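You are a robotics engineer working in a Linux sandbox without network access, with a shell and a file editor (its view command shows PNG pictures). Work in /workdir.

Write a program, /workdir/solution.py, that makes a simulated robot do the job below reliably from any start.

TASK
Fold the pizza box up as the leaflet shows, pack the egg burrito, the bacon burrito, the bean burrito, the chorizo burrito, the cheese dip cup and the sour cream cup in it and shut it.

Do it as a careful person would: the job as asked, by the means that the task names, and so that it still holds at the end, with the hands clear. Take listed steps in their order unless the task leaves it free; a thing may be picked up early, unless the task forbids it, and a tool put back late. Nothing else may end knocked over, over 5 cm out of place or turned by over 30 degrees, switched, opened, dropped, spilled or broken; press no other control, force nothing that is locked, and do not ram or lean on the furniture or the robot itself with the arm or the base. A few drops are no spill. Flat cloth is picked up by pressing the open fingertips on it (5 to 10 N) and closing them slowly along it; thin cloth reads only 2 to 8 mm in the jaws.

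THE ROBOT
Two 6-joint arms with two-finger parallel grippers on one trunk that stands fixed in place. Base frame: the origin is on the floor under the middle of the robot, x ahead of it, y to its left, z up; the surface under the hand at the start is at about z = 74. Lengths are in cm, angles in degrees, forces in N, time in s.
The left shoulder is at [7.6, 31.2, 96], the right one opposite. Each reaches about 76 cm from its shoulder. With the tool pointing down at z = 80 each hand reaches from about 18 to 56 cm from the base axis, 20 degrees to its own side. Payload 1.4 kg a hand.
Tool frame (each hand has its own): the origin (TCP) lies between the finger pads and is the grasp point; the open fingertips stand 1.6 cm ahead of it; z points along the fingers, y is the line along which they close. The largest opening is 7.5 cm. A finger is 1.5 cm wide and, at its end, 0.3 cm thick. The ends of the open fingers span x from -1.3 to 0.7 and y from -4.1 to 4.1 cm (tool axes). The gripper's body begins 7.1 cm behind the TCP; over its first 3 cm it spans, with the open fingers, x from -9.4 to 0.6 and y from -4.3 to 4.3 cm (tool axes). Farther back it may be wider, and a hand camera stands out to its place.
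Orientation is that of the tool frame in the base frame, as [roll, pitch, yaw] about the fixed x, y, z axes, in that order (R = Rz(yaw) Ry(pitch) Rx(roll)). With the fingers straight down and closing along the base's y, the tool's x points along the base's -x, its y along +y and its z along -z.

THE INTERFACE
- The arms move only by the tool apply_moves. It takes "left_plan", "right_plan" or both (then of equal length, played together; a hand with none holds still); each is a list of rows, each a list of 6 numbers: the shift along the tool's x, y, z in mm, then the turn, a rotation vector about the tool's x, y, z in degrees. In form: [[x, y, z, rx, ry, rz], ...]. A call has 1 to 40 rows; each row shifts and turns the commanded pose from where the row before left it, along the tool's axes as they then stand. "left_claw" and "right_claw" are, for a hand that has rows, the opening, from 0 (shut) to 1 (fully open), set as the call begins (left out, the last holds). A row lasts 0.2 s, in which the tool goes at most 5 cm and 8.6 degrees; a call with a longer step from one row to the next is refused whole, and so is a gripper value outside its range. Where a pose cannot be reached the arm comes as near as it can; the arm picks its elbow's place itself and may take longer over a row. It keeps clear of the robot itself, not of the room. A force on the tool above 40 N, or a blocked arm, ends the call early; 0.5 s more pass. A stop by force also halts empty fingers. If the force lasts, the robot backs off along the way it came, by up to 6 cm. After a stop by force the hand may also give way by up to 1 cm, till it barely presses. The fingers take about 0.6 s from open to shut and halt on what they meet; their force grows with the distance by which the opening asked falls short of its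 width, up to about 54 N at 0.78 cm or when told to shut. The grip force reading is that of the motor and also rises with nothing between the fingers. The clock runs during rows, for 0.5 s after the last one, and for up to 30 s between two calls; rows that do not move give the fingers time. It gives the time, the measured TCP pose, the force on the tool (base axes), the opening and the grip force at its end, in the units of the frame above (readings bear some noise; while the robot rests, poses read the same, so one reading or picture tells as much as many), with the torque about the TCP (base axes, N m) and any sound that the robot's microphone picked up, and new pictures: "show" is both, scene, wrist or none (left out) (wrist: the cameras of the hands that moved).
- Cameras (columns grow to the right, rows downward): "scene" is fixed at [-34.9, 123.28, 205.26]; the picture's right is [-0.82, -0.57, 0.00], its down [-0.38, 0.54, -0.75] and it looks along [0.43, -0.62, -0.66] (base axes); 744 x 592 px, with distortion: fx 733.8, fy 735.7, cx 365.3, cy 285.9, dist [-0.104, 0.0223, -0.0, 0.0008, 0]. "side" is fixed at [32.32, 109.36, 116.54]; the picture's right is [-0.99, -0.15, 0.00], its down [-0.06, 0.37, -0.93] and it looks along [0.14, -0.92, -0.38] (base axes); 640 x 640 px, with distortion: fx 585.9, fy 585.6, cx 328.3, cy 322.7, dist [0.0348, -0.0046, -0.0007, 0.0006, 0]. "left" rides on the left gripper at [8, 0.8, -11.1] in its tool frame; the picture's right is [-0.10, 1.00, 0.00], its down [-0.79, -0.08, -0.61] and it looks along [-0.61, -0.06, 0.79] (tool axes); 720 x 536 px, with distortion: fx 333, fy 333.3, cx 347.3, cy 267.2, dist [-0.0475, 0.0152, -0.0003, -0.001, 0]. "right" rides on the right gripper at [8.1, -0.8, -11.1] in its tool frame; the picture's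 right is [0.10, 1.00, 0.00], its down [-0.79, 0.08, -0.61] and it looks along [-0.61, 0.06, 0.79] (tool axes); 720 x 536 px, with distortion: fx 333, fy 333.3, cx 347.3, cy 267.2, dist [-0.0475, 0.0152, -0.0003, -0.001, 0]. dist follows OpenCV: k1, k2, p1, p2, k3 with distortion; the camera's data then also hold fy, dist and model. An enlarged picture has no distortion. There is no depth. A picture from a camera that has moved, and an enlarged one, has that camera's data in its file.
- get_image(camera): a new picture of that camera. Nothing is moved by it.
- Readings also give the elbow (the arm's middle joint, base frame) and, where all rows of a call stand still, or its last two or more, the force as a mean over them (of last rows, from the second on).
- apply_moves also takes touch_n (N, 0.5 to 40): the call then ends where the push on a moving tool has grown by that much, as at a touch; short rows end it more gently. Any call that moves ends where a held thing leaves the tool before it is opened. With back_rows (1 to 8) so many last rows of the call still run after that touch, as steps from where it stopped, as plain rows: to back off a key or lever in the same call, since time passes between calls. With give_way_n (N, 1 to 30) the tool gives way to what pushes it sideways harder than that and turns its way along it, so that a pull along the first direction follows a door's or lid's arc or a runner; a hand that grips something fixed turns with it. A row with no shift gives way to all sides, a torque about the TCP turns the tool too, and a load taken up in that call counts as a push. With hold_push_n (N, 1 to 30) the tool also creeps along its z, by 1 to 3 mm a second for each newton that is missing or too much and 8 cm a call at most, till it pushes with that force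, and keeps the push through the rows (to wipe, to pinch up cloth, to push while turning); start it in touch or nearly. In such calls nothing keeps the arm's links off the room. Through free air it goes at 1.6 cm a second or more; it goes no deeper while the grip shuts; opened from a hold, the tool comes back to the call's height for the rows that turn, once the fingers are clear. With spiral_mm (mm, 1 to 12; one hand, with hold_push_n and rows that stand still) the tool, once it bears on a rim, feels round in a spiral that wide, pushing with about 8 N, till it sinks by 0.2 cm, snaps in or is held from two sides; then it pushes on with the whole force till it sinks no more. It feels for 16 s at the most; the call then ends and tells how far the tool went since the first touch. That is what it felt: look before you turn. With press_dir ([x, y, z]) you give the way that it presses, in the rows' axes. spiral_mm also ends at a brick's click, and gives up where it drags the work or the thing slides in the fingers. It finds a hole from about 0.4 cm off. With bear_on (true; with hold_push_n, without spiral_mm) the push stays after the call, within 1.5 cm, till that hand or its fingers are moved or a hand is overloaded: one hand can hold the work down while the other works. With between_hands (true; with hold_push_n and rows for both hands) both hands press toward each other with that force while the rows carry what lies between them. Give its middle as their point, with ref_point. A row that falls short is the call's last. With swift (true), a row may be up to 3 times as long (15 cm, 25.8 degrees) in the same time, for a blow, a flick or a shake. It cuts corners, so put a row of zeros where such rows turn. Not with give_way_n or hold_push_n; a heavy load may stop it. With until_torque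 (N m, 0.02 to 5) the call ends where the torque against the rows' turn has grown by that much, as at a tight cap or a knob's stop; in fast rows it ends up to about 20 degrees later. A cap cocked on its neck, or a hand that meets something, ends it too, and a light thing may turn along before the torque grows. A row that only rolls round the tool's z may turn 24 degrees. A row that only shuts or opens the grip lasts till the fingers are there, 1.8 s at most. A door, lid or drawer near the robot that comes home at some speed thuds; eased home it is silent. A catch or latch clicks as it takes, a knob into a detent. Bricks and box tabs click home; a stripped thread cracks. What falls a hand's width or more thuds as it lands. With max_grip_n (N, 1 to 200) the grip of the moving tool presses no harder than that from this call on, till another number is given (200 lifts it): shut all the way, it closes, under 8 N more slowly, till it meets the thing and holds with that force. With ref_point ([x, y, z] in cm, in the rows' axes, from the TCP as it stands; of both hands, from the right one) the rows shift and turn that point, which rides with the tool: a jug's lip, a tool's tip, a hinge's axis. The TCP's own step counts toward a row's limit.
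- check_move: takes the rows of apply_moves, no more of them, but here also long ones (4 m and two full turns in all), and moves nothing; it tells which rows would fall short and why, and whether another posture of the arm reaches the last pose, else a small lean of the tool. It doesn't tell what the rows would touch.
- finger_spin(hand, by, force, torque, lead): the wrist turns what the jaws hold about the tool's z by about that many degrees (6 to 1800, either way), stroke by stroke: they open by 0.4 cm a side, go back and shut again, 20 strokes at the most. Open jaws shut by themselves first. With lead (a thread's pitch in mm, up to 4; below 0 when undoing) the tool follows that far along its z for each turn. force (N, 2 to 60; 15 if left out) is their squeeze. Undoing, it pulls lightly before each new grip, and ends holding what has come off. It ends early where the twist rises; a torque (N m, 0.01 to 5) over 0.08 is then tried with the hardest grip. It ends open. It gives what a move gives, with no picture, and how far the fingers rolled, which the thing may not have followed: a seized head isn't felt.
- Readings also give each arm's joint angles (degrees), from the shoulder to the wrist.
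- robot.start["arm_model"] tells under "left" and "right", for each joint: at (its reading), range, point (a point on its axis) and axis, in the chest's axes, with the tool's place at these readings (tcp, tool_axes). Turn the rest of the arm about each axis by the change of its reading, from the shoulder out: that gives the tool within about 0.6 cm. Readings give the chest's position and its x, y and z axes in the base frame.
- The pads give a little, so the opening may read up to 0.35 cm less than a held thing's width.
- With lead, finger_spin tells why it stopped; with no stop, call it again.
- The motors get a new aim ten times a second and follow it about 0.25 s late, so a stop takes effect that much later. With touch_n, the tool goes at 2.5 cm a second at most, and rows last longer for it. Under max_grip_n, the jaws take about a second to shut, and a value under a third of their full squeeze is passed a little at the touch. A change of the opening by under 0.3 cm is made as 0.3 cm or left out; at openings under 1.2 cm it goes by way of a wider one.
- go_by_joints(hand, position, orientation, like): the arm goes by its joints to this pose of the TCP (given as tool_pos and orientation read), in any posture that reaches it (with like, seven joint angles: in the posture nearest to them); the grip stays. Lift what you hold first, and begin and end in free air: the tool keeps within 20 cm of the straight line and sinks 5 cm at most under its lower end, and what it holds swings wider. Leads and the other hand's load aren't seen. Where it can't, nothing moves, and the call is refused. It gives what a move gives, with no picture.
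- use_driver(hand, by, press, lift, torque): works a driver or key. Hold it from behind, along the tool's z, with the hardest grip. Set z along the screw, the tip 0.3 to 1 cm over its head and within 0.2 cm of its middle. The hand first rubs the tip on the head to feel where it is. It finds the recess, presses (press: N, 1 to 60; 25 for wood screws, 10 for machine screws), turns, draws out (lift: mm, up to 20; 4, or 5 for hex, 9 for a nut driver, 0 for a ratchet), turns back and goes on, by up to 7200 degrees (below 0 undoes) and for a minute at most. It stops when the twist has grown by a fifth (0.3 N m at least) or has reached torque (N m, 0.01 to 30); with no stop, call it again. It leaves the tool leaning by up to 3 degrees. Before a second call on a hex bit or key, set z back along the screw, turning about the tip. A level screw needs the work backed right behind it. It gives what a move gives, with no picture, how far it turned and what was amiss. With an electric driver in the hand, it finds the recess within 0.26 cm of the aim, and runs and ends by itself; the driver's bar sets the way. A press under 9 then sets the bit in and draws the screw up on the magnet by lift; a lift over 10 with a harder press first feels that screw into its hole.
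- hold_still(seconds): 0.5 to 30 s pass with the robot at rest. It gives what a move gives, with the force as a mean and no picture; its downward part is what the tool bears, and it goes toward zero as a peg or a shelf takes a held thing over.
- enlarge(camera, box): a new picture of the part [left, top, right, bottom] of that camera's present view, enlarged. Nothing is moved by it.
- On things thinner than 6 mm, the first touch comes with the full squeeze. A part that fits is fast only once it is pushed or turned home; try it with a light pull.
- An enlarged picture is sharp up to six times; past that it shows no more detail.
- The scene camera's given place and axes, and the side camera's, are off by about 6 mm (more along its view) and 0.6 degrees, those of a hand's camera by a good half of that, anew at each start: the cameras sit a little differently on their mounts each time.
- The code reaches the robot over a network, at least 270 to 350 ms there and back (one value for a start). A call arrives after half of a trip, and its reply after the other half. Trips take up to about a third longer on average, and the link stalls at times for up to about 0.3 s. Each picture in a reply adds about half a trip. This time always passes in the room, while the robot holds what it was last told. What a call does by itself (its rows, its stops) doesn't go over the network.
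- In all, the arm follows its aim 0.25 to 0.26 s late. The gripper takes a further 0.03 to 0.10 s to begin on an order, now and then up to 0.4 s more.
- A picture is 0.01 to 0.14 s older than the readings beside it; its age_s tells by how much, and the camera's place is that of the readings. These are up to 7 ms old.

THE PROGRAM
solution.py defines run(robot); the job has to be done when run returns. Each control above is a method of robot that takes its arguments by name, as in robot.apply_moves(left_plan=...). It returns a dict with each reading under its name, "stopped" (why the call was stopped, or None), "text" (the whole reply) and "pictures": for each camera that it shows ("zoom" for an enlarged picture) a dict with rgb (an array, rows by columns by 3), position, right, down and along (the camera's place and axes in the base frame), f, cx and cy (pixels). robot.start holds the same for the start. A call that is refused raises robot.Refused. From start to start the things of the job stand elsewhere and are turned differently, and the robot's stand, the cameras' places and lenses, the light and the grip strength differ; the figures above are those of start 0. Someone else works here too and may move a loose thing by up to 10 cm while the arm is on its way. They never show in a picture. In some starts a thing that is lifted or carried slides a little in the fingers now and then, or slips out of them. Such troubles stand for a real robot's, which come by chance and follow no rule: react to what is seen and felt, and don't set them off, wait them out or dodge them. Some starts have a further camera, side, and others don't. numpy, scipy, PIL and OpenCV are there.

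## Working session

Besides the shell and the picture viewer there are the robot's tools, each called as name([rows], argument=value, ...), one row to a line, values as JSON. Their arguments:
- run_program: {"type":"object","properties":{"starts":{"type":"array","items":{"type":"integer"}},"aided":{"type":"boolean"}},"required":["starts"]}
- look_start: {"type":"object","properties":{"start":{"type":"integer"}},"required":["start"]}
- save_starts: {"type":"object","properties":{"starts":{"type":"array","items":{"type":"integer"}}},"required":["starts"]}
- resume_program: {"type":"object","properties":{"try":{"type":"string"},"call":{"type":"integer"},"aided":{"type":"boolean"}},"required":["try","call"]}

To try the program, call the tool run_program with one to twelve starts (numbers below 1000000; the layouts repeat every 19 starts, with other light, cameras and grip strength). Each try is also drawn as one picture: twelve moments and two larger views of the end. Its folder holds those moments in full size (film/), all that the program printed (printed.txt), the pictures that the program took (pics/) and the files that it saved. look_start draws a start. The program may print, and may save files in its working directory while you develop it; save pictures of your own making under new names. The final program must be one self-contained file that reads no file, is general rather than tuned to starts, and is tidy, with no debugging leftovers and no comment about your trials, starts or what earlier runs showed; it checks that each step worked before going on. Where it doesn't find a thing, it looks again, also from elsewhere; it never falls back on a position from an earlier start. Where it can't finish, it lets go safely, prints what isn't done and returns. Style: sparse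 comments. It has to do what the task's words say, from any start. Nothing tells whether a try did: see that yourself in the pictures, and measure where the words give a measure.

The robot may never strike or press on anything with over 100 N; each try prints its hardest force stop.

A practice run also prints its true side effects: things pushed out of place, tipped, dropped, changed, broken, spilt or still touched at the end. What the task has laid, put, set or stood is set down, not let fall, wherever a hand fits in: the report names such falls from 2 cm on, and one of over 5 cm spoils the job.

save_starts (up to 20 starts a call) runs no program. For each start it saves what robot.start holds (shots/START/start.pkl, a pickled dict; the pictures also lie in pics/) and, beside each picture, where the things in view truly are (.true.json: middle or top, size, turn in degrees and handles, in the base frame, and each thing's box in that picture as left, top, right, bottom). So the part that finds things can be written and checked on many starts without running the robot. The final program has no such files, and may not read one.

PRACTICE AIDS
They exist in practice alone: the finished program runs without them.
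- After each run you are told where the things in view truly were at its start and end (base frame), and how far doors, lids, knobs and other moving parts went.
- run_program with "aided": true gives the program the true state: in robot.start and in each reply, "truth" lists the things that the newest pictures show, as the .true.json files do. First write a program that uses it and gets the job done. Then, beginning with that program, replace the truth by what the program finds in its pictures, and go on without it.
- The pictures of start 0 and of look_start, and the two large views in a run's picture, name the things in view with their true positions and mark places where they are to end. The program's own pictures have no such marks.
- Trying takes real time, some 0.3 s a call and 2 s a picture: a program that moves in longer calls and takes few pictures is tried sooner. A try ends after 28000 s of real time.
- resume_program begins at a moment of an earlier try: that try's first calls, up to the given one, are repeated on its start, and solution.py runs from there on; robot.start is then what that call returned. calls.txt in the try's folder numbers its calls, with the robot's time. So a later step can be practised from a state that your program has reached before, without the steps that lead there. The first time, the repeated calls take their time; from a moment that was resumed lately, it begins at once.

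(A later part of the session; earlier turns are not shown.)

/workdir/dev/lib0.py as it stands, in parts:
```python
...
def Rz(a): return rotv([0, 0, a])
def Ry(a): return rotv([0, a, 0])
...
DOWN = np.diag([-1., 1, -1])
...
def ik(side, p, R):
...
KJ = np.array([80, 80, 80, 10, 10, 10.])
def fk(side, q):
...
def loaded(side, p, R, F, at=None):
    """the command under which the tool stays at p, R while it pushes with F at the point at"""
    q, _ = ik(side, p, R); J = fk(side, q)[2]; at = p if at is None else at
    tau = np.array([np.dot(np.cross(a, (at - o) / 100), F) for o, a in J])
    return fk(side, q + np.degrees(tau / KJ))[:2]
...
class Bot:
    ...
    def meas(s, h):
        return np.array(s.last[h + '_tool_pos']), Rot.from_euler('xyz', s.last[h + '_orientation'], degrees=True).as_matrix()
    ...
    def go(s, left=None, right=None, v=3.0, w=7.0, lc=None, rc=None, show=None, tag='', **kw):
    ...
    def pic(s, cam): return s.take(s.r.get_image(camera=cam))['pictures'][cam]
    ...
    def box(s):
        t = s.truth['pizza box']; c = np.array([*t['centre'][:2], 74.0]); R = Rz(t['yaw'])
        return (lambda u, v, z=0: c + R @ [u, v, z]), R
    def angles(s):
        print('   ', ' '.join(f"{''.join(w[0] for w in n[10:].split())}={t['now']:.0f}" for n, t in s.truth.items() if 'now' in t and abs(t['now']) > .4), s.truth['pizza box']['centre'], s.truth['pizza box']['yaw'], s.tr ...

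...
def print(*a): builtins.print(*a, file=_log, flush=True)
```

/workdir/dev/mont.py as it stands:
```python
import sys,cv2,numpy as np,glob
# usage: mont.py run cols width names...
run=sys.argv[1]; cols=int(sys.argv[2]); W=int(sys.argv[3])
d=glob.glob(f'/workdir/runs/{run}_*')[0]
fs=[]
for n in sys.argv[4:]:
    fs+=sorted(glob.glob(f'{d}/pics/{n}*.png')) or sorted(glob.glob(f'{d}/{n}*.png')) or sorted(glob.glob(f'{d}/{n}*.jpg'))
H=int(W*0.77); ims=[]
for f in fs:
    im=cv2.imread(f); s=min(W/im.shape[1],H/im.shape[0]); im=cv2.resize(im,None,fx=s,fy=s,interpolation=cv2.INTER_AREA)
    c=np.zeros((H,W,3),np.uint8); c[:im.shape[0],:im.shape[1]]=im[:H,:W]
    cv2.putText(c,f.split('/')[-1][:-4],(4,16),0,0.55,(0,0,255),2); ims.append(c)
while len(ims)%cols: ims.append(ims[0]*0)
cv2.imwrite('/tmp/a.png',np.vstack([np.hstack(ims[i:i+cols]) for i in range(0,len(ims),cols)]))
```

```bash
cd /workdir; cut -c1-200 runs/015_start0/log.txt; ls runs/015_start0/pics; python dev/mont.py 015 4 400 '*zoom'
```

```text
#2  l t=75.6 p=[31.23 17.94 85.97] err=[ 0.16 -0.06  0.37] rot=[-0.  -0.2 -0. ] F=[0.8, -0.9, -0.8] w=0.0 g=17.8 T=[0.02, 0.01, 0.02]
#2  r t=75.6 p=[ 46.21 -14.31  89.54] err=[-0.35 -0.34  0.15] rot=[-0.3  0.5 -1. ] F=[-4.1, -2.0, -0.9] w=0.0 g=41.2 T=[0.05, 0.01, -0.03]
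#3  l t=78.5 p=[31.74 17.53 76.6 ] err=[ 0.67 -0.47  1.  ] rot=[-0.7 -1.3 -0.1] F=[0.2, -0.1, 1.6] w=0.0 g=18.7 T=[0.01, 0.04, 0.01]
#3  r t=78.5 p=[48.24  3.23 76.36] err=[0.27 0.14 0.97] rot=[ 0.5 -0.3  0.3] F=[0.2, -0.2, 2.4] w=0.0 g=41.5 T=[-0.06, 0.09, 0.05]
#4  r t=82.3 p=[51.32  5.64 75.96] err=[3.35 2.55 0.57] rot=[ 6.  -7.5  0.3] F=[-5.2, -5.7, 14.3] w=0.0 g=41.2 T=[-0.04, 0.0, 0.03]
    ls=25 [51.3, 14.1, 74.1] 4.0 0
#7  l t=85.1 p=[35.02 15.44 77.45] err=[0.23 0.04 0.82] rot=[-0.8 -0.6 -0.2] F=[-1.5, 1.5, 1.7] w=0.0 g=18.8 T=[-0.05, 0.06, 0.01]
    ls=25 [52.0, 14.7, 74.1] 5.0 0
#9  l t=87.3 p=[37.18 15.   78.86] err=[-0.26 -0.1   0.01] rot=[-0.1  0.3 -0.2] F=[-0.6, -0.2, -1.8] w=0.0 g=19.3 T=[-0.11, -0.01, 0.03]
    ls=25 [52.1, 14.7, 74.1] 5.0 0
#11  l t=89.4 p=[39.39 14.96 80.59] err=[ 0.14 -0.29  0.67] rot=[-0.6 -0.6 -0.1] F=[-4.4, 2.4, -0.4] w=0.0 g=18.4 T=[-0.06, -0.04, 0.05]
    ls=25 [52.1, 14.8, 74.1] 5.0 0
#13  l t=91.6 p=[41.87 15.24 81.26] err=[ 0.11 -0.15  0.97] rot=[-0.3 -0.8 -0.2] F=[-3.4, 0.4, 0.6] w=0.0 g=18.9 T=[0.01, -0.06, 0.04]
    ls=25 [52.1, 14.8, 74.1] 5.0 0
   TXT ['the left forearm leant on something, up to 7 N']
#15  l t=93.8 p=[42.21 15.55 81.19] err=[-0.33  0.03  1.08] rot=[ 0.5 -0.5 -0.3] F=[-2.2, 0.3, 0.2] w=0.0 g=18.3 T=[0.03, 0.05, 0.04]
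    ls=25 [52.1, 14.8, 74.1] 5.0 0
   TXT ['the left forearm leant on something, up to 13 N']
#17  l t=96.0 p=[43.07 15.63 80.48] err=[-0.59  0.02  1.56] rot=[ 0.6 -0.3 -0.6] F=[-4.1, 1.9, 1.6] w=0.0 g=18.9 T=[0.09, 0.11, 0.0]
    ls=25 [52.2, 14.8, 74.1] 5.0 0
   TXT ['the left forearm leant on something, up to 14 N']
#19  l t=98.3 p=[43.67 15.72 79.05] err=[ 0.02 -0.1   2.03] rot=[ 0.2 -1.5 -0.4] F=[-6.8, 2.5, 3.4] w=0.0 g=18.1 T=[0.05, 0.05, 0.03]
    ls=25 [52.2, 14.8, 74.1] 5.0 0
   TXT ['the left forearm leant on something, up to 20 N']
#21  l t=100.5 p=[43.11 16.26 76.69] err=[0.3  0.19 1.4 ] rot=[ 0.2 -1.2  0.1] F=[-2.5, 0.8, 1.8] w=0.0 g=18.3 T=[0.1, 0.04, 0.01]
    ls=25 [52.3, 14.8, 74.1] 5.0 0
   TXT ['the left forearm leant on something, up to 5 N']
#23  l t=103.7 p=[34.73 17.88 84.94] err=[ 0.67 -0.23  0.34] rot=[-0.5 -1.  -0.4] F=[2.5, -1.0, -0.4] w=0.0 g=19.0 T=[-0.05, -0.02, -0.03]
    ls=25 [52.3, 14.8, 74.1] 5.0 0
041_left.json
041_left.png
042_left.json
042_left.png
047_side.json
047_side.png
048_zoom.json
048_zoom.png
051_zoom.json
051_zoom.png
053_zoom.json
053_zoom.png
055_zoom.json
055_zoom.png
058_zoom.json
058_zoom.png
060_zoom.json
060_zoom.png
062_zoom.json
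062_zoom.png
065_zoom.json
065_zoom.png
067_zoom.json
067_zoom.png
070_zoom.json
070_zoom.png
```

View /tmp/a.png

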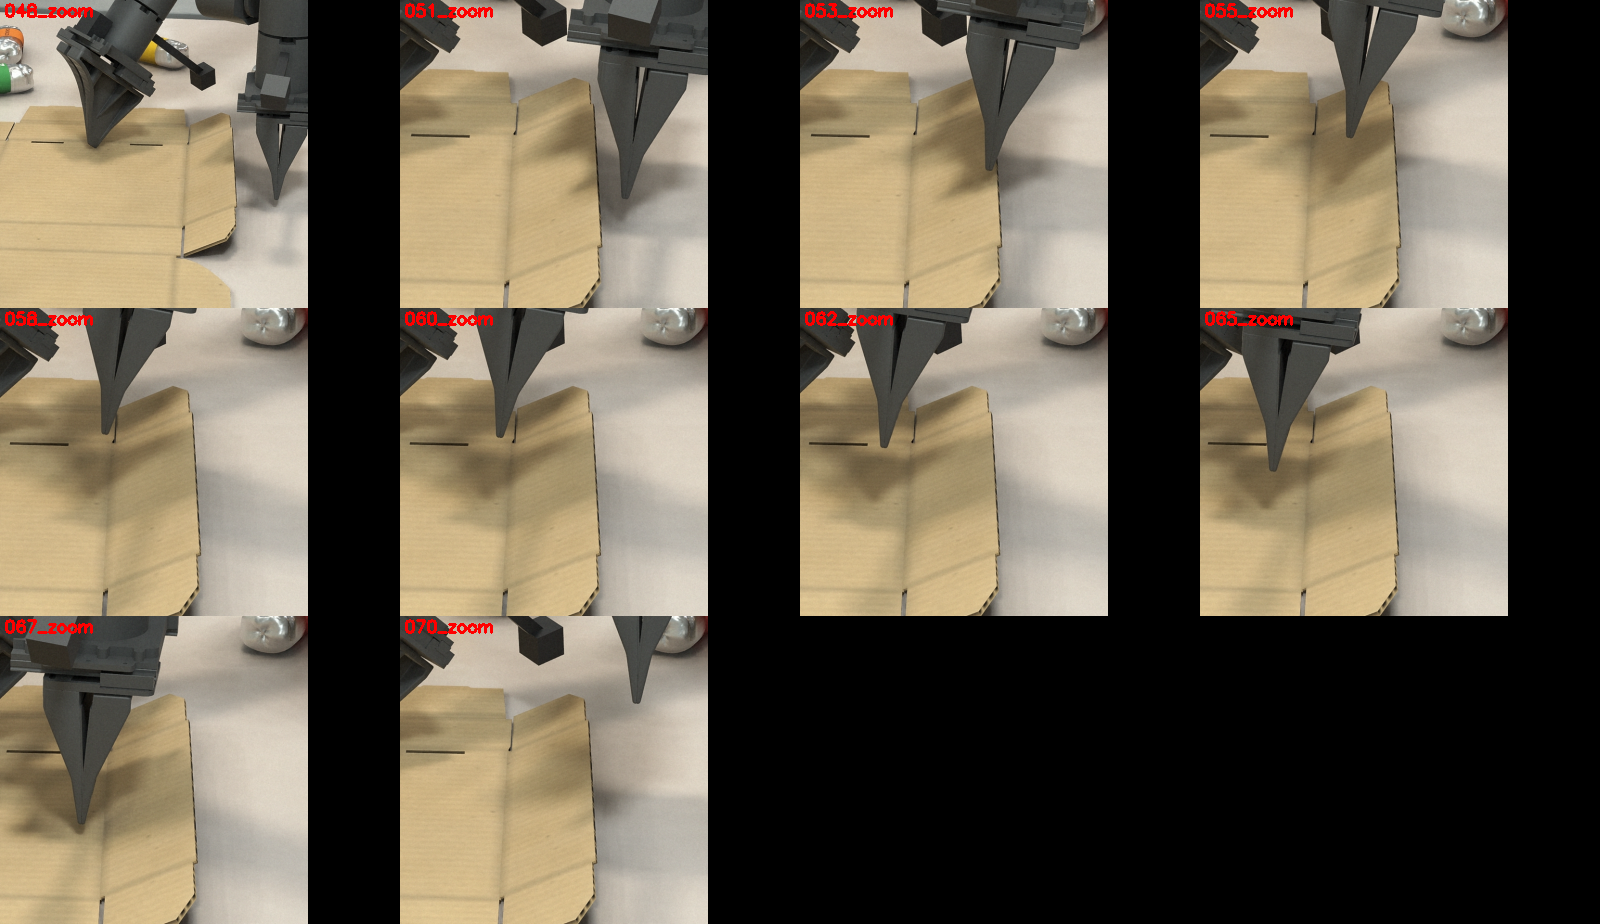

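```bash
cd /workdir; cat >> dev/lib0.py <<'E'

def settle(b, h, p, R, tol=.15, n=4, **kw):
    """bring the measured pose to p, R by correcting the command"""
    b.go(**{h: [(p, R)]}, **kw)
    for i in range(n):
        pm, Rm = b.meas(h); e = p - pm
        if np.linalg.norm(e) < tol: break
        pc, Rc = b.cmd[h]
        b.go(**{h: [(pc + e * .9, Rc, 2)]}, tag='fix')
def hold(b, h, P, R, F, off=(0, 0, 1.6)):
    off = np.asarray(off, float)
    b.go(**{h: [(P + [0, 0, 1.2] - R @ off, R)]})
    b.go(**{h: [(P + [0, 0, -1.2] - R @ off, R, 10)]})
    pm, Rm = b.meas(h)
    b.go(**{h: [(*loaded(h, pm, R, np.array([0, 0, -F]), pm + R @ off), 10)]}, tag='hold')
def az_of(h, P): return math.degrees(math.atan2(P[1] - (30 if h == 'left' else -30), P[0] - 6))
E
cat > solution.py <<'E'
import sys; sys.path.insert(0,'/workdir/dev')
from lib0 import *
def run(robot):
    b=Bot(robot); W,B=b.box()
    R0=B@Rz(-90)@DOWN
    def pose(uq,w,rho,F):
        R=B@Ry(rho)@B.T@R0; s=np.sign(R[:,1]@B[:,0])
        P=W(uq,6,.3); p=P-R@[0,s*w/2,1.6]
        return loaded('left',p,R,np.array([0,0,-F]),P)
    p,R=pose(-8.7,7.5,-3,0)
    b.go(left=[(p+[0,0,12],R)],lc=1)
    settle(b,'left',p+[0,0,1.2],R,show='wrist')
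    d=b.cmd['left'][0]-b.meas('left')[0]; d[2]=0
    b.go(left=[(p+d+[0,0,-1],R,10)],show='wrist')
    b.go(left=[(*pose(-8.7,7.5,-3,22),10)],show='wrist')
    b.go(left=[(*pose(-8.9,6.8,-3,22),2)],lc=0,max_grip_n=16,show='wrist'); b.angles()
    for i,(r,uq,w) in enumerate([(0,-9,6.4),(3,-9,6.4),(8,-9,6.4),(13,-9,6.4),(18,-10,5),(23,-10,5),(28,-10,5),(33,-10,5),(38,-10,5),(43,-10,5),(48,-10,5)]):
        b.go(left=[(*pose(uq,w,r,22),2)],lc=0,max_grip_n=16.3+i*.3)
        if i%3==1: b.pic('left'); b.angles()
    b.go(left=[(*pose(-10,6.5,48,15),2),(*pose(-10,6.5,0,5),7)],lc=6.5/7.5,show='wrist'); b.angles()
    p,R=b.cmd['left']; b.go(left=[(p+[0,0,10],R)],lc=1,show='both'); b.angles()
E
```

```text
(no output)
```

run_program(starts=[5], aided=true)

```text
start 5: the program ran to its end; ended at 37 s after 26 calls; force stops 0; side effects: none; picture: runs/016_start5/film.png
truly, at the start (base frame, cm): pizza box middle [36.9, -4.1, 74.1], turned 5.0 degrees; egg burrito middle [29.9, -45.0, 75.8], turned -155.0 degrees; pizza box inside top [36.9, -4.0, 74.3], turned 5.0 degrees; bacon burrito middle [24.2, -33.4, 75.8], turned 7.0 degrees; bean burrito middle [41.0, -36.3, 75.8], turned -84.0 degrees; chorizo burrito middle [52.3, -29.5, 75.8], turned 122.0 degrees; cheese dip cup middle [56.1, 22.3, 75.7], turned 148.0 degrees; sour cream cup middle [54.5, 46.3, 75.7], turned 77.0 degrees; pizza box lid flap middle [33.5, 34.5, 74.1], turned to 0.0 degrees (shut 90.0, open 0.0); pizza box lid middle [34.6, 22.1, 74.1], turned to 0.0 degrees (shut 90.0, open 0.0); pizza box right lid wing middle [46.4, 23.5, 74.1], turned to 0.0 degrees (shut 90.0, open 0.0); pizza box left lid wing middle [22.7, 21.4, 74.1], turned to 0.0 degrees (shut 90.0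, open 0.0); peg tin middle [33.0, -94.0, 76.2], turned -90.0 degrees; pizza box back wall middle [35.7, 9.3, 74.1], turned to -0.0 degrees (shut 90.0, open 0.0); pizza box right back ear middle [48.6, 10.2, 74.1], turned to 0.0 degrees (shut 90.0, open 0.0); pizza box inner wall middle [38.7, -23.6, 74.1], turned to -0.0 degrees (shut 90.0, open 0.0)
truly, at the end (base frame, cm): pizza box middle [40.1, -4.8, 74.1], turned 5.0 degrees; egg burrito middle [29.9, -45.0, 75.8], turned -155.0 degrees; pizza box inside top [40.1, -4.6, 74.3], turned 5.0 degrees; bacon burrito middle [24.2, -33.4, 75.8], turned 7.0 degrees; bean burrito middle [41.0, -36.3, 75.8], turned -84.0 degrees; chorizo burrito middle [53.5, -30.7, 75.8], turned 115.0 degrees; cheese dip cup middle [56.1, 22.3, 75.7], turned 148.0 degrees; sour cream cup middle [54.5, 46.3, 75.7], turned 77.0 degrees; pizza box left back ear middle [26.1, 7.2, 74.2], turned to 0.4 degrees (shut 90.0, open 0.0); pizza box left side middle [27.3, -6.0, 74.2], turned to 0.2 degrees (shut 90.0, open 0.0); pizza box back wall middle [38.9, 8.6, 74.1], turned to 0.0 degrees (shut 90.0, open 0.0); pizza box left lid wing middle [25.9, 20.7, 74.2], turned to 0.0 degrees (shut 90.0, open 0.0); pizza box left front ear middle [28.5, -19.2, 74.2], turned to 0.5 degrees (shut 90.0, open 0.0); pizza box lid middle [37.8, 21.4, 74.1], turned to -0.0 degrees (shut 90.0, open 0.0); pizza box front wall middle [41.3, -18.2, 74.2], turned to 0.0 degrees (shut 90.0, open 0.0); pizza box wall top middle [41.6, -21.2, 74.2], turned to -0.0 degrees (shut 90.0, open 0.0)
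truly, parts that move: pizza box lid flap turns from 90 (shut) to 0 (open) degrees: 0 at the start, 0 to 0 on the way, 0 at the end; pizza box lid turns from 90 (shut) to 0 (open) degrees: 0 at the start, 0 to 0 on the way, -0 at the end; pizza box right lid wing turns from 90 (shut) to 0 (open) degrees: 0 at the start, 0 to 0 on the way, 0 at the end; pizza box left lid wing turns from 90 (shut) to 0 (open) degrees: 0 at the start, 0 to 0 on the way, 0 at the end; pizza box back wall turns from 90 (shut) to 0 (open) degrees: -0 at the start, -0 to -0 on the way, 0 at the end; pizza box right back ear turns from 90 (shut) to 0 (open) degrees: 0 at the start, 0 to 0 on the way, 0 at the end; pizza box inner wall turns from 90 (shut) to 0 (open) degrees: -0 at the start, -0 to -0 on the way, -0 at the end; pizza box left side turns from 90 (shut) to 0 (open) degrees: 0 at the start, -0.1 to 0.2 on the way, 0.2 at the end
```

```bash
cd /workdir; cut -c1-170 runs/016_start5/log.txt; python dev/mont.py 016 4 400 '*left'
```

```text
#1  l t=4.0 p=[23.84  0.71 88.05] err=[-0.06 -0.08  0.35] rot=[-0.9  0.3  0.8] F=[-2.0, 4.4, -0.8] w=7.5 g=0.0 T=[-0.07, 0.02, 0.04]
#2  l t=5.6 p=[24.14  0.18 77.28] err=[ 0.24 -0.61  0.38] rot=[-0.9  0.3  0.7] F=[0.3, -0.6, 1.3] w=7.5 g=0.0 T=[0.08, 0.07, 0.05]
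#3 fix l t=7.0 p=[23.55  1.09 76.54] err=[-0.13 -0.24 -0.02] rot=[-0.1  0.7  0.4] F=[2.5, -3.2, -0.1] w=7.5 g=0.2 T=[0.09, 0.09, 0.03]
#4 fix l t=8.3 p=[23.7   1.18 76.55] err=[-0.29  0.12 -0.34] rot=[0.  0.7 0.4] F=[0.0, 0.9, 0.0] w=7.5 g=0.1 T=[-0.05, -0.01, 0.06]
#5 fix l t=9.5 p=[23.99  0.66 76.94] err=[-0.17 -0.04 -0.26] rot=[-0.5  0.5  0.4] F=[-0.9, 1.8, -0.3] w=7.5 g=0.0 T=[-0.05, 0.01, 0.0]
#6 fix l t=10.7 p=[24.02  0.6  76.97] err=[-0.06 -0.21 -0.2 ] rot=[-0.6  0.3  0.3] F=[1.0, -2.0, -1.3] w=7.5 g=0.1 T=[-0.04, 0.01, -0.01]
#7  l t=13.5 p=[23.95  0.59 76.23] err=[-0.01 -0.41  1.53] rot=[-0.8  0.2  0.3] F=[-1.0, 1.1, 9.2] w=7.5 g=0.2 T=[0.01, 0.31, 0.06]
   TXT ["left hand out of reach, approached as far as the arm can: row 5 (row 5: the arm would meet the robot's body; short by 0.5 cm and 1.0 degrees)"]
#8  l t=15.5 p=[23.75  0.53 76.09] err=[ 3.15 -1.79  4.24] rot=[-2.3 -7.9 -0.3] F=[0.4, 0.9, 14.7] w=7.47 g=0.1 T=[-0.04, 0.46, 0.02]
#9  l t=17.2 p=[23.26  0.54 76.  ] err=[ 2.38 -1.77  4.14] rot=[-2.6 -5.6 -0.2] F=[0.3, -1.6, 13.3] w=5.64 g=0.1 T=[0.06, 0.39, 0.08]
     [37.1, -4.1, 74.2] 5.0 0
#10  l t=18.6 p=[23.3   0.56 75.96] err=[ 1.81 -1.61  3.94] rot=[-1.9 -6.1 -0.1] F=[-1.8, 1.9, 8.7] w=3.78 g=0.0 T=[0.07, -0.05, -0.01]
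#11  l t=19.8 p=[24.    0.59 75.97] err=[ 2.03 -1.42  3.82] rot=[-1.6 -6.5 -0.1] F=[-3.4, 2.6, 11.8] w=2.01 g=0.1 T=[-0.06, -0.17, 0.0]
     [37.0, -4.1, 74.1] 5.0 0
#13  l t=21.5 p=[24.72  0.58 75.97] err=[ 1.88 -1.15  3.69] rot=[-1.1 -5.8 -0.1] F=[-3.4, 2.6, 7.9] w=0.0 g=12.5 T=[-0.05, -0.08, 0.04]
#14  l t=22.7 p=[24.97  0.66 75.96] err=[ 1.19 -0.77  3.67] rot=[-0.5 -4.1  0.3] F=[-3.9, 2.1, 7.0] w=0.0 g=13.1 T=[-0.05, -0.04, 0.0]
#15  l t=23.9 p=[25.18  0.67 75.93] err=[ 0.42 -0.38  3.96] rot=[ 0.8 -2.1  0.6] F=[-3.6, -0.9, 8.4] w=0.0 g=13.0 T=[-0.01, -0.01, 0.02]
     [36.7, -4.2, 74.1] 5.0 0
#17  l t=25.6 p=[25.51  0.7  75.87] err=[-0.23 -0.06  4.19] rot=[ 1.5 -0.5  0.6] F=[-5.7, 4.3, 7.6] w=0.0 g=13.3 T=[-0.06, 0.01, 0.02]
#18  l t=26.8 p=[26.37  0.6  75.81] err=[-0.34  0.11  4.54] rot=[ 2.2 -0.   1. ] F=[-6.4, 4.4, 8.2] w=0.0 g=13.3 T=[0.03, 0.02, 0.01]
#19  l t=28.0 p=[26.86  0.54 75.72] err=[-0.77  0.28  4.98] rot=[3.2 0.7 1.3] F=[-7.1, 4.8, 7.8] w=0.0 g=12.8 T=[-0.01, 0.02, 0.0]
     [37.9, -4.3, 74.1] 6.0 0
#21  l t=29.7 p=[27.35  0.51 75.65] err=[-1.13  0.45  5.54] rot=[3.9 1.9 1.5] F=[-5.7, 2.6, 7.6] w=0.0 g=13.1 T=[0.08, 0.1, -0.03]
#22  l t=30.9 p=[27.95  0.43 75.56] err=[-1.28  0.51  6.18] rot=[4.5 2.9 1.8] F=[-7.1, 3.1, 8.9] w=0.0 g=13.0 T=[0.11, 0.12, 0.03]
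#23  l t=32.2 p=[28.33  0.4  75.45] err=[-1.51  0.57  6.88] rot=[5.7 4.  2.5] F=[-7.5, 4.0, 9.6] w=0.0 g=13.0 T=[0.14, 0.14, -0.01]
     [38.8, -4.6, 74.1] 5.0 0
#25  l t=35.2 p=[24.26  0.53 76.3 ] err=[ 1.66 -0.46  1.3 ] rot=[ 0.3 -4.1 -0.1] F=[2.7, -3.9, -1.9] w=6.45 g=0.1 T=[0.01, 0.08, -0.06]
    lfe=0 [40.1, -4.8, 74.1] 5.0 0
#26  l t=37.0 p=[23.44  0.65 86.08] err=[ 0.84 -0.34  1.08] rot=[-0.  -4.4 -0.3] F=[0.9, 0.6, -2.3] w=7.47 g=0.0 T=[-0.11, 0.03, -0.02]
    lfe=0 [40.1, -4.8, 74.1] 5.0 0
```

View /tmp/a.png

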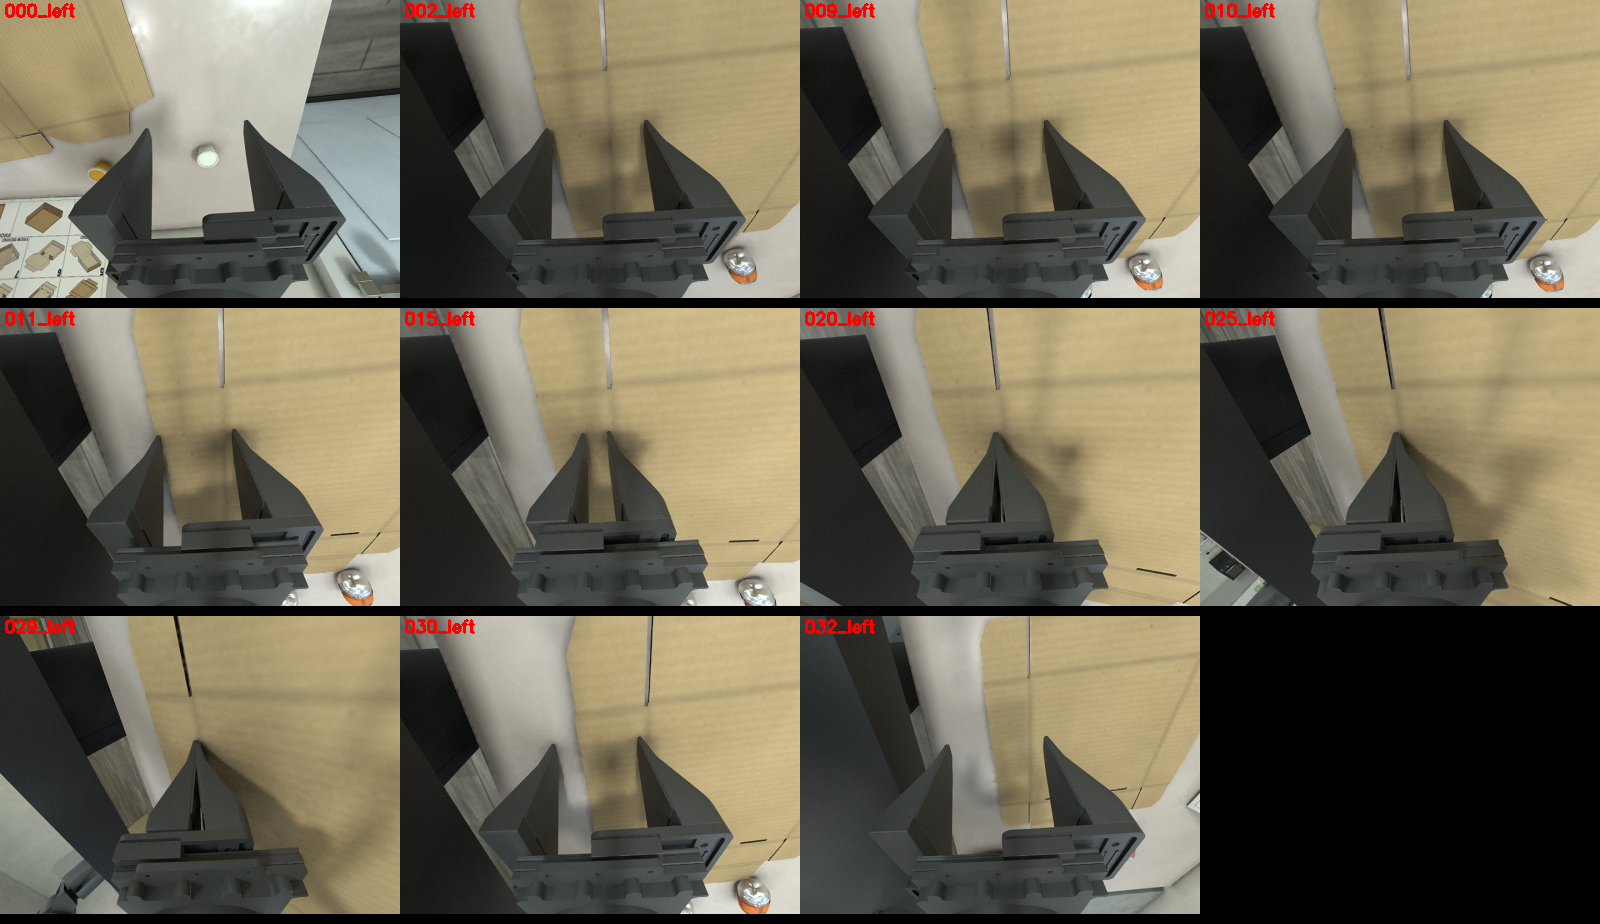

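```bash
cd /tmp; cat > /workdir/dev/chk.py <<'E'
import sys,pickle,numpy as np,glob
sys.path.insert(0,'/workdir/dev')
from lib0 import ik,fk,KJ
import builtins
np.set_printoptions(precision=2,suppress=True,linewidth=200)
D=pickle.load(open(glob.glob(f'/workdir/runs/{sys.argv[1]}_*')[0]+'/data.pkl','rb'))
for h,p,R,pc,Rc,qj,F,T in D:
    q,_=ik(h,p,R); qc,_=ik(h,pc,Rc); J=fk(h,q)[2]
    tau=np.array([np.dot(np.cross(a,(p-o)/100),F)+np.dot(a,T) for o,a in J])
    print(h[0],'dq',qc-q,' Kdq',np.radians(qc-q)*KJ,' tau',-tau, 'Fz',F[2])
E
python /workdir/dev/chk.py 016; python /workdir/dev/chk.py 013 | head -14
```

```text
l dq [ 0.26  0.72 -0.07  0.01  0.69 -0.55]  Kdq [ 0.36  1.01 -0.1   0.    0.12 -0.1 ]  tau [ 0.24 -0.59 -1.64 -1.08  0.02 -0.11] Fz -0.8
l dq [ 0.28 -0.06  1.42 -0.69  0.7  -0.43]  Kdq [ 0.39 -0.09  1.98 -0.12  0.12 -0.08]  tau [ 0.03  0.45  0.38  0.01 -0.   -0.03] Fz 1.3
l dq [-0.01 -0.49  0.86 -0.66  0.64 -0.42]  Kdq [-0.02 -0.68  1.2  -0.11  0.11 -0.07]  tau [ 0.19  0.62  1.47  0.84 -0.08  0.07] Fz -0.1
l dq [ 0.01 -0.34 -0.36  0.33  0.6  -0.4 ]  Kdq [ 0.01 -0.48 -0.51  0.06  0.11 -0.07]  tau [ 0.22 -0.11 -0.27 -0.14 -0.06 -0.06] Fz 0.0
l dq [ 0.06 -0.06 -0.53  0.84  0.65 -0.35]  Kdq [ 0.09 -0.08 -0.74  0.15  0.11 -0.06]  tau [ 0.06 -0.44 -0.81 -0.43  0.03 -0.03] Fz -0.3
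l dq [ 0.06 -0.21 -0.05  0.65  0.59 -0.25]  Kdq [ 0.09 -0.3  -0.06  0.11  0.1  -0.04]  tau [-0.08  0.03  0.71  0.61  0.07  0.04] Fz -1.3
l dq [-0.01  2.12  0.82 -2.33  0.57 -0.32]  Kdq [-0.01  2.96  1.15 -0.41  0.1  -0.06]  tau [-0.04  2.54  0.73 -0.8   0.12 -0.08] Fz 9.2
l dq [ 0.33  6.01  2.76 -3.07 -6.    0.49]  Kdq [ 0.46  8.39  3.85 -0.54 -1.05  0.09]  tau [ 0.3   4.45  1.89 -0.83 -0.    0.01] Fz 14.7
l dq [ 0.27  5.9   2.64 -3.66 -3.81  0.33]  Kdq [ 0.38  8.24  3.69 -0.64 -0.67  0.06]  tau [-0.11  4.35  2.46 -0.35  0.19 -0.08] Fz 13.3
l dq [-0.75  5.9   1.81 -3.09 -4.47 -0.84]  Kdq [-1.04  8.24  2.53 -0.54 -0.78 -0.15]  tau [-0.21  2.25  0.27 -0.99 -0.08 -0.07] Fz 8.7
l dq [-0.52  5.78  1.63 -2.69 -4.76 -0.61]  Kdq [-0.73  8.07  2.27 -0.47 -0.83 -0.11]  tau [-0.53  3.18  0.36 -1.31  0.04 -0.16] Fz 11.8
l dq [-0.41  5.47  1.6  -2.94 -4.31 -0.65]  Kdq [-0.57  7.64  2.23 -0.51 -0.75 -0.11]  tau [-0.47  1.88 -0.31 -1.26  0.19 -0.21] Fz 7.9
l dq [-0.43  5.43  1.1  -3.58 -3.   -1.12]  Kdq [-0.6   7.58  1.53 -0.63 -0.52 -0.2 ]  tau [-0.75  1.58 -0.45 -1.28  0.39 -0.21] Fz 7.0
l dq [-0.6   5.24  1.33 -5.62 -1.99 -1.5 ]  Kdq [-0.83  7.32  1.86 -0.98 -0.35 -0.26]  tau [-1.21  2.52  0.65 -0.88  0.69 -0.27] Fz 8.4
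l dq [-0.71  5.28  0.99 -6.71 -1.08 -1.6 ]  Kdq [-0.99  7.37  1.38 -1.17 -0.19 -0.28]  tau [-0.81  1.18 -1.53 -2.15  0.5  -0.34] Fz 7.6
l dq [-0.6   5.44  0.98 -7.42 -1.01 -2.  ]  Kdq [-0.83  7.6   1.36 -1.29 -0.18 -0.35]  tau [-0.98  1.22 -1.69 -2.44  0.53 -0.41] Fz 8.2
l dq [-0.84  5.76  0.63 -8.28 -0.95 -2.67]  Kdq [-1.17  8.04  0.87 -1.45 -0.17 -0.47]  tau [-1.09  0.97 -1.95 -2.6   0.57 -0.42] Fz 7.8
l dq [-0.83  6.    0.49 -9.53 -0.46 -2.86]  Kdq [-1.16  8.37  0.69 -1.66 -0.08 -0.5 ]  tau [-1.16  1.31 -1.19 -2.19  0.62 -0.4 ] Fz 7.6
l dq [ -0.69   6.12   0.74 -10.87  -0.03  -2.98]  Kdq [-0.96  8.55  1.03 -1.9  -0.   -0.52]  tau [-1.39  1.46 -1.46 -2.72  0.75 -0.57] Fz 8.9
l dq [ -0.65   6.33   0.72 -12.11   0.3   -3.79]  Kdq [-0.91  8.84  1.   -2.11  0.05 -0.66]  tau [-1.34  1.47 -1.63 -3.08  0.64 -0.61] Fz 9.6
l dq [ 0.24  1.06  1.89 -1.29 -3.76  0.36]  Kdq [ 0.33  1.48  2.64 -0.23 -0.66  0.06]  tau [0.02 0.26 1.54 1.16 0.02 0.16] Fz -1.9
l dq [-0.86  1.26  0.75 -0.   -3.94 -0.54]  Kdq [-1.21  1.77  1.05 -0.   -0.69 -0.09]  tau [ 0.35 -0.67 -0.41  0.14 -0.05  0.05] Fz -2.3
l dq [ 0.23  0.54 -0.61 -0.11  0.26 -0.27]  Kdq [ 0.32  0.75 -0.85 -0.02  0.05 -0.05]  tau [ 0.23 -0.81 -1.94 -1.19  0.11 -0.21] Fz -1.3
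l dq [ 0.36  0.47  0.27 -0.09  0.52  0.24]  Kdq [ 0.5   0.66  0.37 -0.02  0.09  0.04]  tau [ 0.26  0.38  0.15 -0.12 -0.18  0.07] Fz 1.6
l dq [ 0.15  5.17  1.45 -6.76 -0.02  0.05]  Kdq [ 0.21  7.22  2.02 -1.18 -0.    0.01]  tau [ 0.03  6.61  2.39 -1.66 -0.27 -0.06] Fz 26.1
l dq [-0.58  4.88  1.66 -7.7  -0.8  -0.96]  Kdq [-0.81  6.81  2.32 -1.34 -0.14 -0.17]  tau [-0.94  6.56  2.37 -1.22 -0.27 -0.2 ] Fz 24.4
l dq [-1.44  4.79  0.66 -5.98 -2.27 -1.83]  Kdq [-2.01  6.69  0.93 -1.04 -0.4  -0.32]  tau [-1.48  5.27  0.73 -1.63 -0.29 -0.32] Fz 20.7
l dq [-1.3   4.65  1.02 -6.41 -1.97 -1.59]  Kdq [-1.82  6.49  1.42 -1.12 -0.34 -0.28]  tau [-1.66  5.49  1.04 -1.6  -0.12 -0.3 ] Fz 20.6
l dq [-1.15  4.6   1.12 -6.5  -1.8  -1.38]  Kdq [-1.61  6.43  1.56 -1.14 -0.31 -0.24]  tau [-1.92  6.03  1.86 -1.32  0.02 -0.28] Fz 20.4
l dq [-0.88  4.41  1.36 -7.32 -0.86 -1.51]  Kdq [-1.23  6.16  1.9  -1.28 -0.15 -0.26]  tau [-1.42  4.39  1.   -1.47  0.11 -0.14] Fz 15.4
l dq [-0.81  4.53  1.4  -7.04 -1.16 -1.82]  Kdq [-1.13  6.32  1.96 -1.23 -0.2  -0.32]  tau [-1.04  5.38  1.48 -1.66  0.01 -0.34] Fz 17.9
l dq [-0.86  4.44  1.43 -7.19 -1.23 -1.85]  Kdq [-1.2   6.2   1.99 -1.26 -0.21 -0.32]  tau [-0.51  5.37  1.2  -2.09 -0.1  -0.35] Fz 18.1
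l dq [-0.6   4.27  1.59 -7.49 -0.87 -1.47]  Kdq [-0.83  5.96  2.22 -1.31 -0.15 -0.26]  tau [-0.59  5.2   1.26 -2.06 -0.   -0.3 ] Fz 16.9
l dq [-0.41  4.49  1.12 -7.18 -0.6  -1.24]  Kdq [-0.58  6.28  1.56 -1.25 -0.1  -0.22]  tau [-0.82  4.79  1.23 -1.9   0.16 -0.31] Fz 15.0
l dq [-0.45  4.54  0.9  -7.12 -0.71 -1.12]  Kdq [-0.62  6.33  1.26 -1.24 -0.12 -0.2 ]  tau [-0.39  4.79  1.17 -2.02  0.03 -0.27] Fz 14.7
l dq [-0.2   1.69  1.74 -4.81 -0.44 -0.51]  Kdq [-0.27  2.37  2.43 -0.84 -0.08 -0.09]  tau [-0.68  2.72  1.27 -0.25 -0.04 -0.06] Fz 9.3
```

```bash
cd /workdir; cat > solution.py <<'E'
import sys; sys.path.insert(0,'/workdir/dev')
from lib0 import *
def run(robot):
    b=Bot(robot); W,B=b.box()
    R=B@Rz(-90)@DOWN
    P=W(5,-6,.3)
    b.go(right=[(P+[0,0,12],R)],rc=1)
    hold(b,'right',P,R,15); b.pic('right'); b.angles()
    pm,Rm=b.meas('right')
    for F in (20,25,30):
        b.go(right=[(*loaded('right',pm,R,np.array([0,0,-F]),pm+R@[0,0,1.6]),5)],tag=f'F{F}')
    b.pic('right'); b.angles()
    b.go(right=[(*loaded('right',pm,R,np.array([0,0,-20]),pm+R@[0,0,1.6]),5)],tag=f'F20')
    for c in (.9,.8,.7,.6):
        b.go(right=[(*b.cmd['right'],1)],rc=c,tag=f'c{c}')
    b.pic('right'); b.angles()
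    pm,Rm=b.meas('right')
    for Fx in (2,4,6,8,10,12):
        b.go(right=[(*loaded('right',pm,R,np.array([-Fx,0,-20]),pm+R@[0,0,1.6]),3)],tag=f'Fx{Fx}')
    b.pic('right'); b.angles()
    b.go(right=[(pm+[0,0,1],R,10),(pm+[0,0,10],R)],show='both'); b.angles()
E
```

```text
(no output)
```

run_program(starts=[4], aided=true)

```text
start 4: the program ran to its end; ended at 38 s after 23 calls; force stops 0; side effects: none; picture: runs/017_start4/film.png
truly, at the start (base frame, cm): pizza box middle [40.1, 2.4, 74.1], turned -9.0 degrees; egg burrito middle [31.4, -31.3, 75.8], turned 120.0 degrees; pizza box inside top [40.1, 2.5, 74.3], turned -9.0 degrees; bacon burrito middle [35.5, -43.1, 75.8], turned 25.0 degrees; bean burrito middle [54.1, -32.6, 75.8], turned -90.0 degrees; chorizo burrito middle [63.6, -29.2, 75.8], turned 80.0 degrees; cheese dip cup middle [68.0, 34.0, 75.7], turned -85.0 degrees; sour cream cup middle [59.7, 40.8, 75.7], turned -174.0 degrees; pizza box left lid wing middle [32.6, 30.6, 74.1], turned to 0.0 degrees (shut 90.0, open 0.0); pizza box lid flap middle [46.3, 40.7, 74.1], turned to 0.0 degrees (shut 90.0, open 0.0); pizza box lid middle [44.3, 28.4, 74.1], turned to 0.0 degrees (shut 90.0, open 0.0); pizza box left back ear middle [29.5, 17.5, 74.1], turned to 0.0 degrees (shut 90.0, open 0.0); pizza box back wall middle [42.3, 15.6, 74.1], turned to -0.0 degrees (shut 90.0, open 0.0); pizza box right lid wing middle [56.1, 26.8, 74.1], turned to 0.0 degrees (shut 90.0, open 0.0); peg tin middle [38.0, -94.0, 76.2], turned -90.0 degrees; pizza box inner wall middle [37.0, -16.9, 74.1], turned to -0.0 degrees (shut 90.0, open 0.0)
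truly, at the end (base frame, cm): pizza box middle [36.6, -6.7, 74.2], turned -12.0 degrees; egg burrito middle [30.6, -32.0, 75.8], turned 132.0 degrees; pizza box inside top [36.7, -6.5, 74.3], turned -12.0 degrees; bacon burrito middle [35.5, -43.1, 75.8], turned 25.0 degrees; bean burrito middle [54.1, -32.6, 75.8], turned -90.0 degrees; chorizo burrito middle [63.6, -29.2, 75.8], turned 80.0 degrees; cheese dip cup middle [68.0, 34.0, 75.7], turned -85.0 degrees; sour cream cup middle [59.7, 40.8, 75.7], turned -174.0 degrees; pizza box right front ear middle [46.6, -22.3, 74.2], turned to 0.2 degrees (shut 90.0, open 0.0); pizza box front wall middle [33.9, -19.8, 74.2], turned to 0.2 degrees (shut 90.0, open 0.0); pizza box wall top middle [33.3, -22.9, 74.2], turned to -0.2 degrees (shut 90.0, open 0.0); pizza box right side middle [49.3, -9.3, 74.2], turned to 0.1 degrees (shut 90.0, open 0.0); pizza box inner wall middle [32.7, -25.8, 74.2], turned to -0.1 degrees (shut 90.0, open 0.0); pizza box left front ear middle [21.3, -17.1, 74.2], turned to 0.1 degrees (shut 90.0, open 0.0); pizza box right back ear middle [52.0, 3.7, 74.2], turned to 0.0 degrees (shut 90.0, open 0.0); pizza box left side middle [24.0, -4.1, 74.2], turned to 0.1 degrees (shut 90.0, open 0.0)
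truly, parts that move: pizza box left lid wing turns from 90 (shut) to 0 (open) degrees: 0 at the start, 0 to 0 on the way, 0 at the end; pizza box lid flap turns from 90 (shut) to 0 (open) degrees: 0 at the start, 0 to 0 on the way, 0 at the end; pizza box lid turns from 90 (shut) to 0 (open) degrees: 0 at the start, 0 to 0 on the way, 0 at the end; pizza box left back ear turns from 90 (shut) to 0 (open) degrees: 0 at the start, 0 to 0 on the way, 0 at the end; pizza box back wall turns from 90 (shut) to 0 (open) degrees: -0 at the start, -0.2 to -0 on the way, -0.1 at the end; pizza box right lid wing turns from 90 (shut) to 0 (open) degrees: 0 at the start, 0 to 0 on the way, 0 at the end; pizza box inner wall turns from 90 (shut) to 0 (open) degrees: -0 at the start, -0.1 to -0 on the way, -0.1 at the end; pizza box front wall turns from 90 (shut) to 0 (open) degrees: -0 at the start, -0 to 0.2 on the way, 0.2 at the end
```

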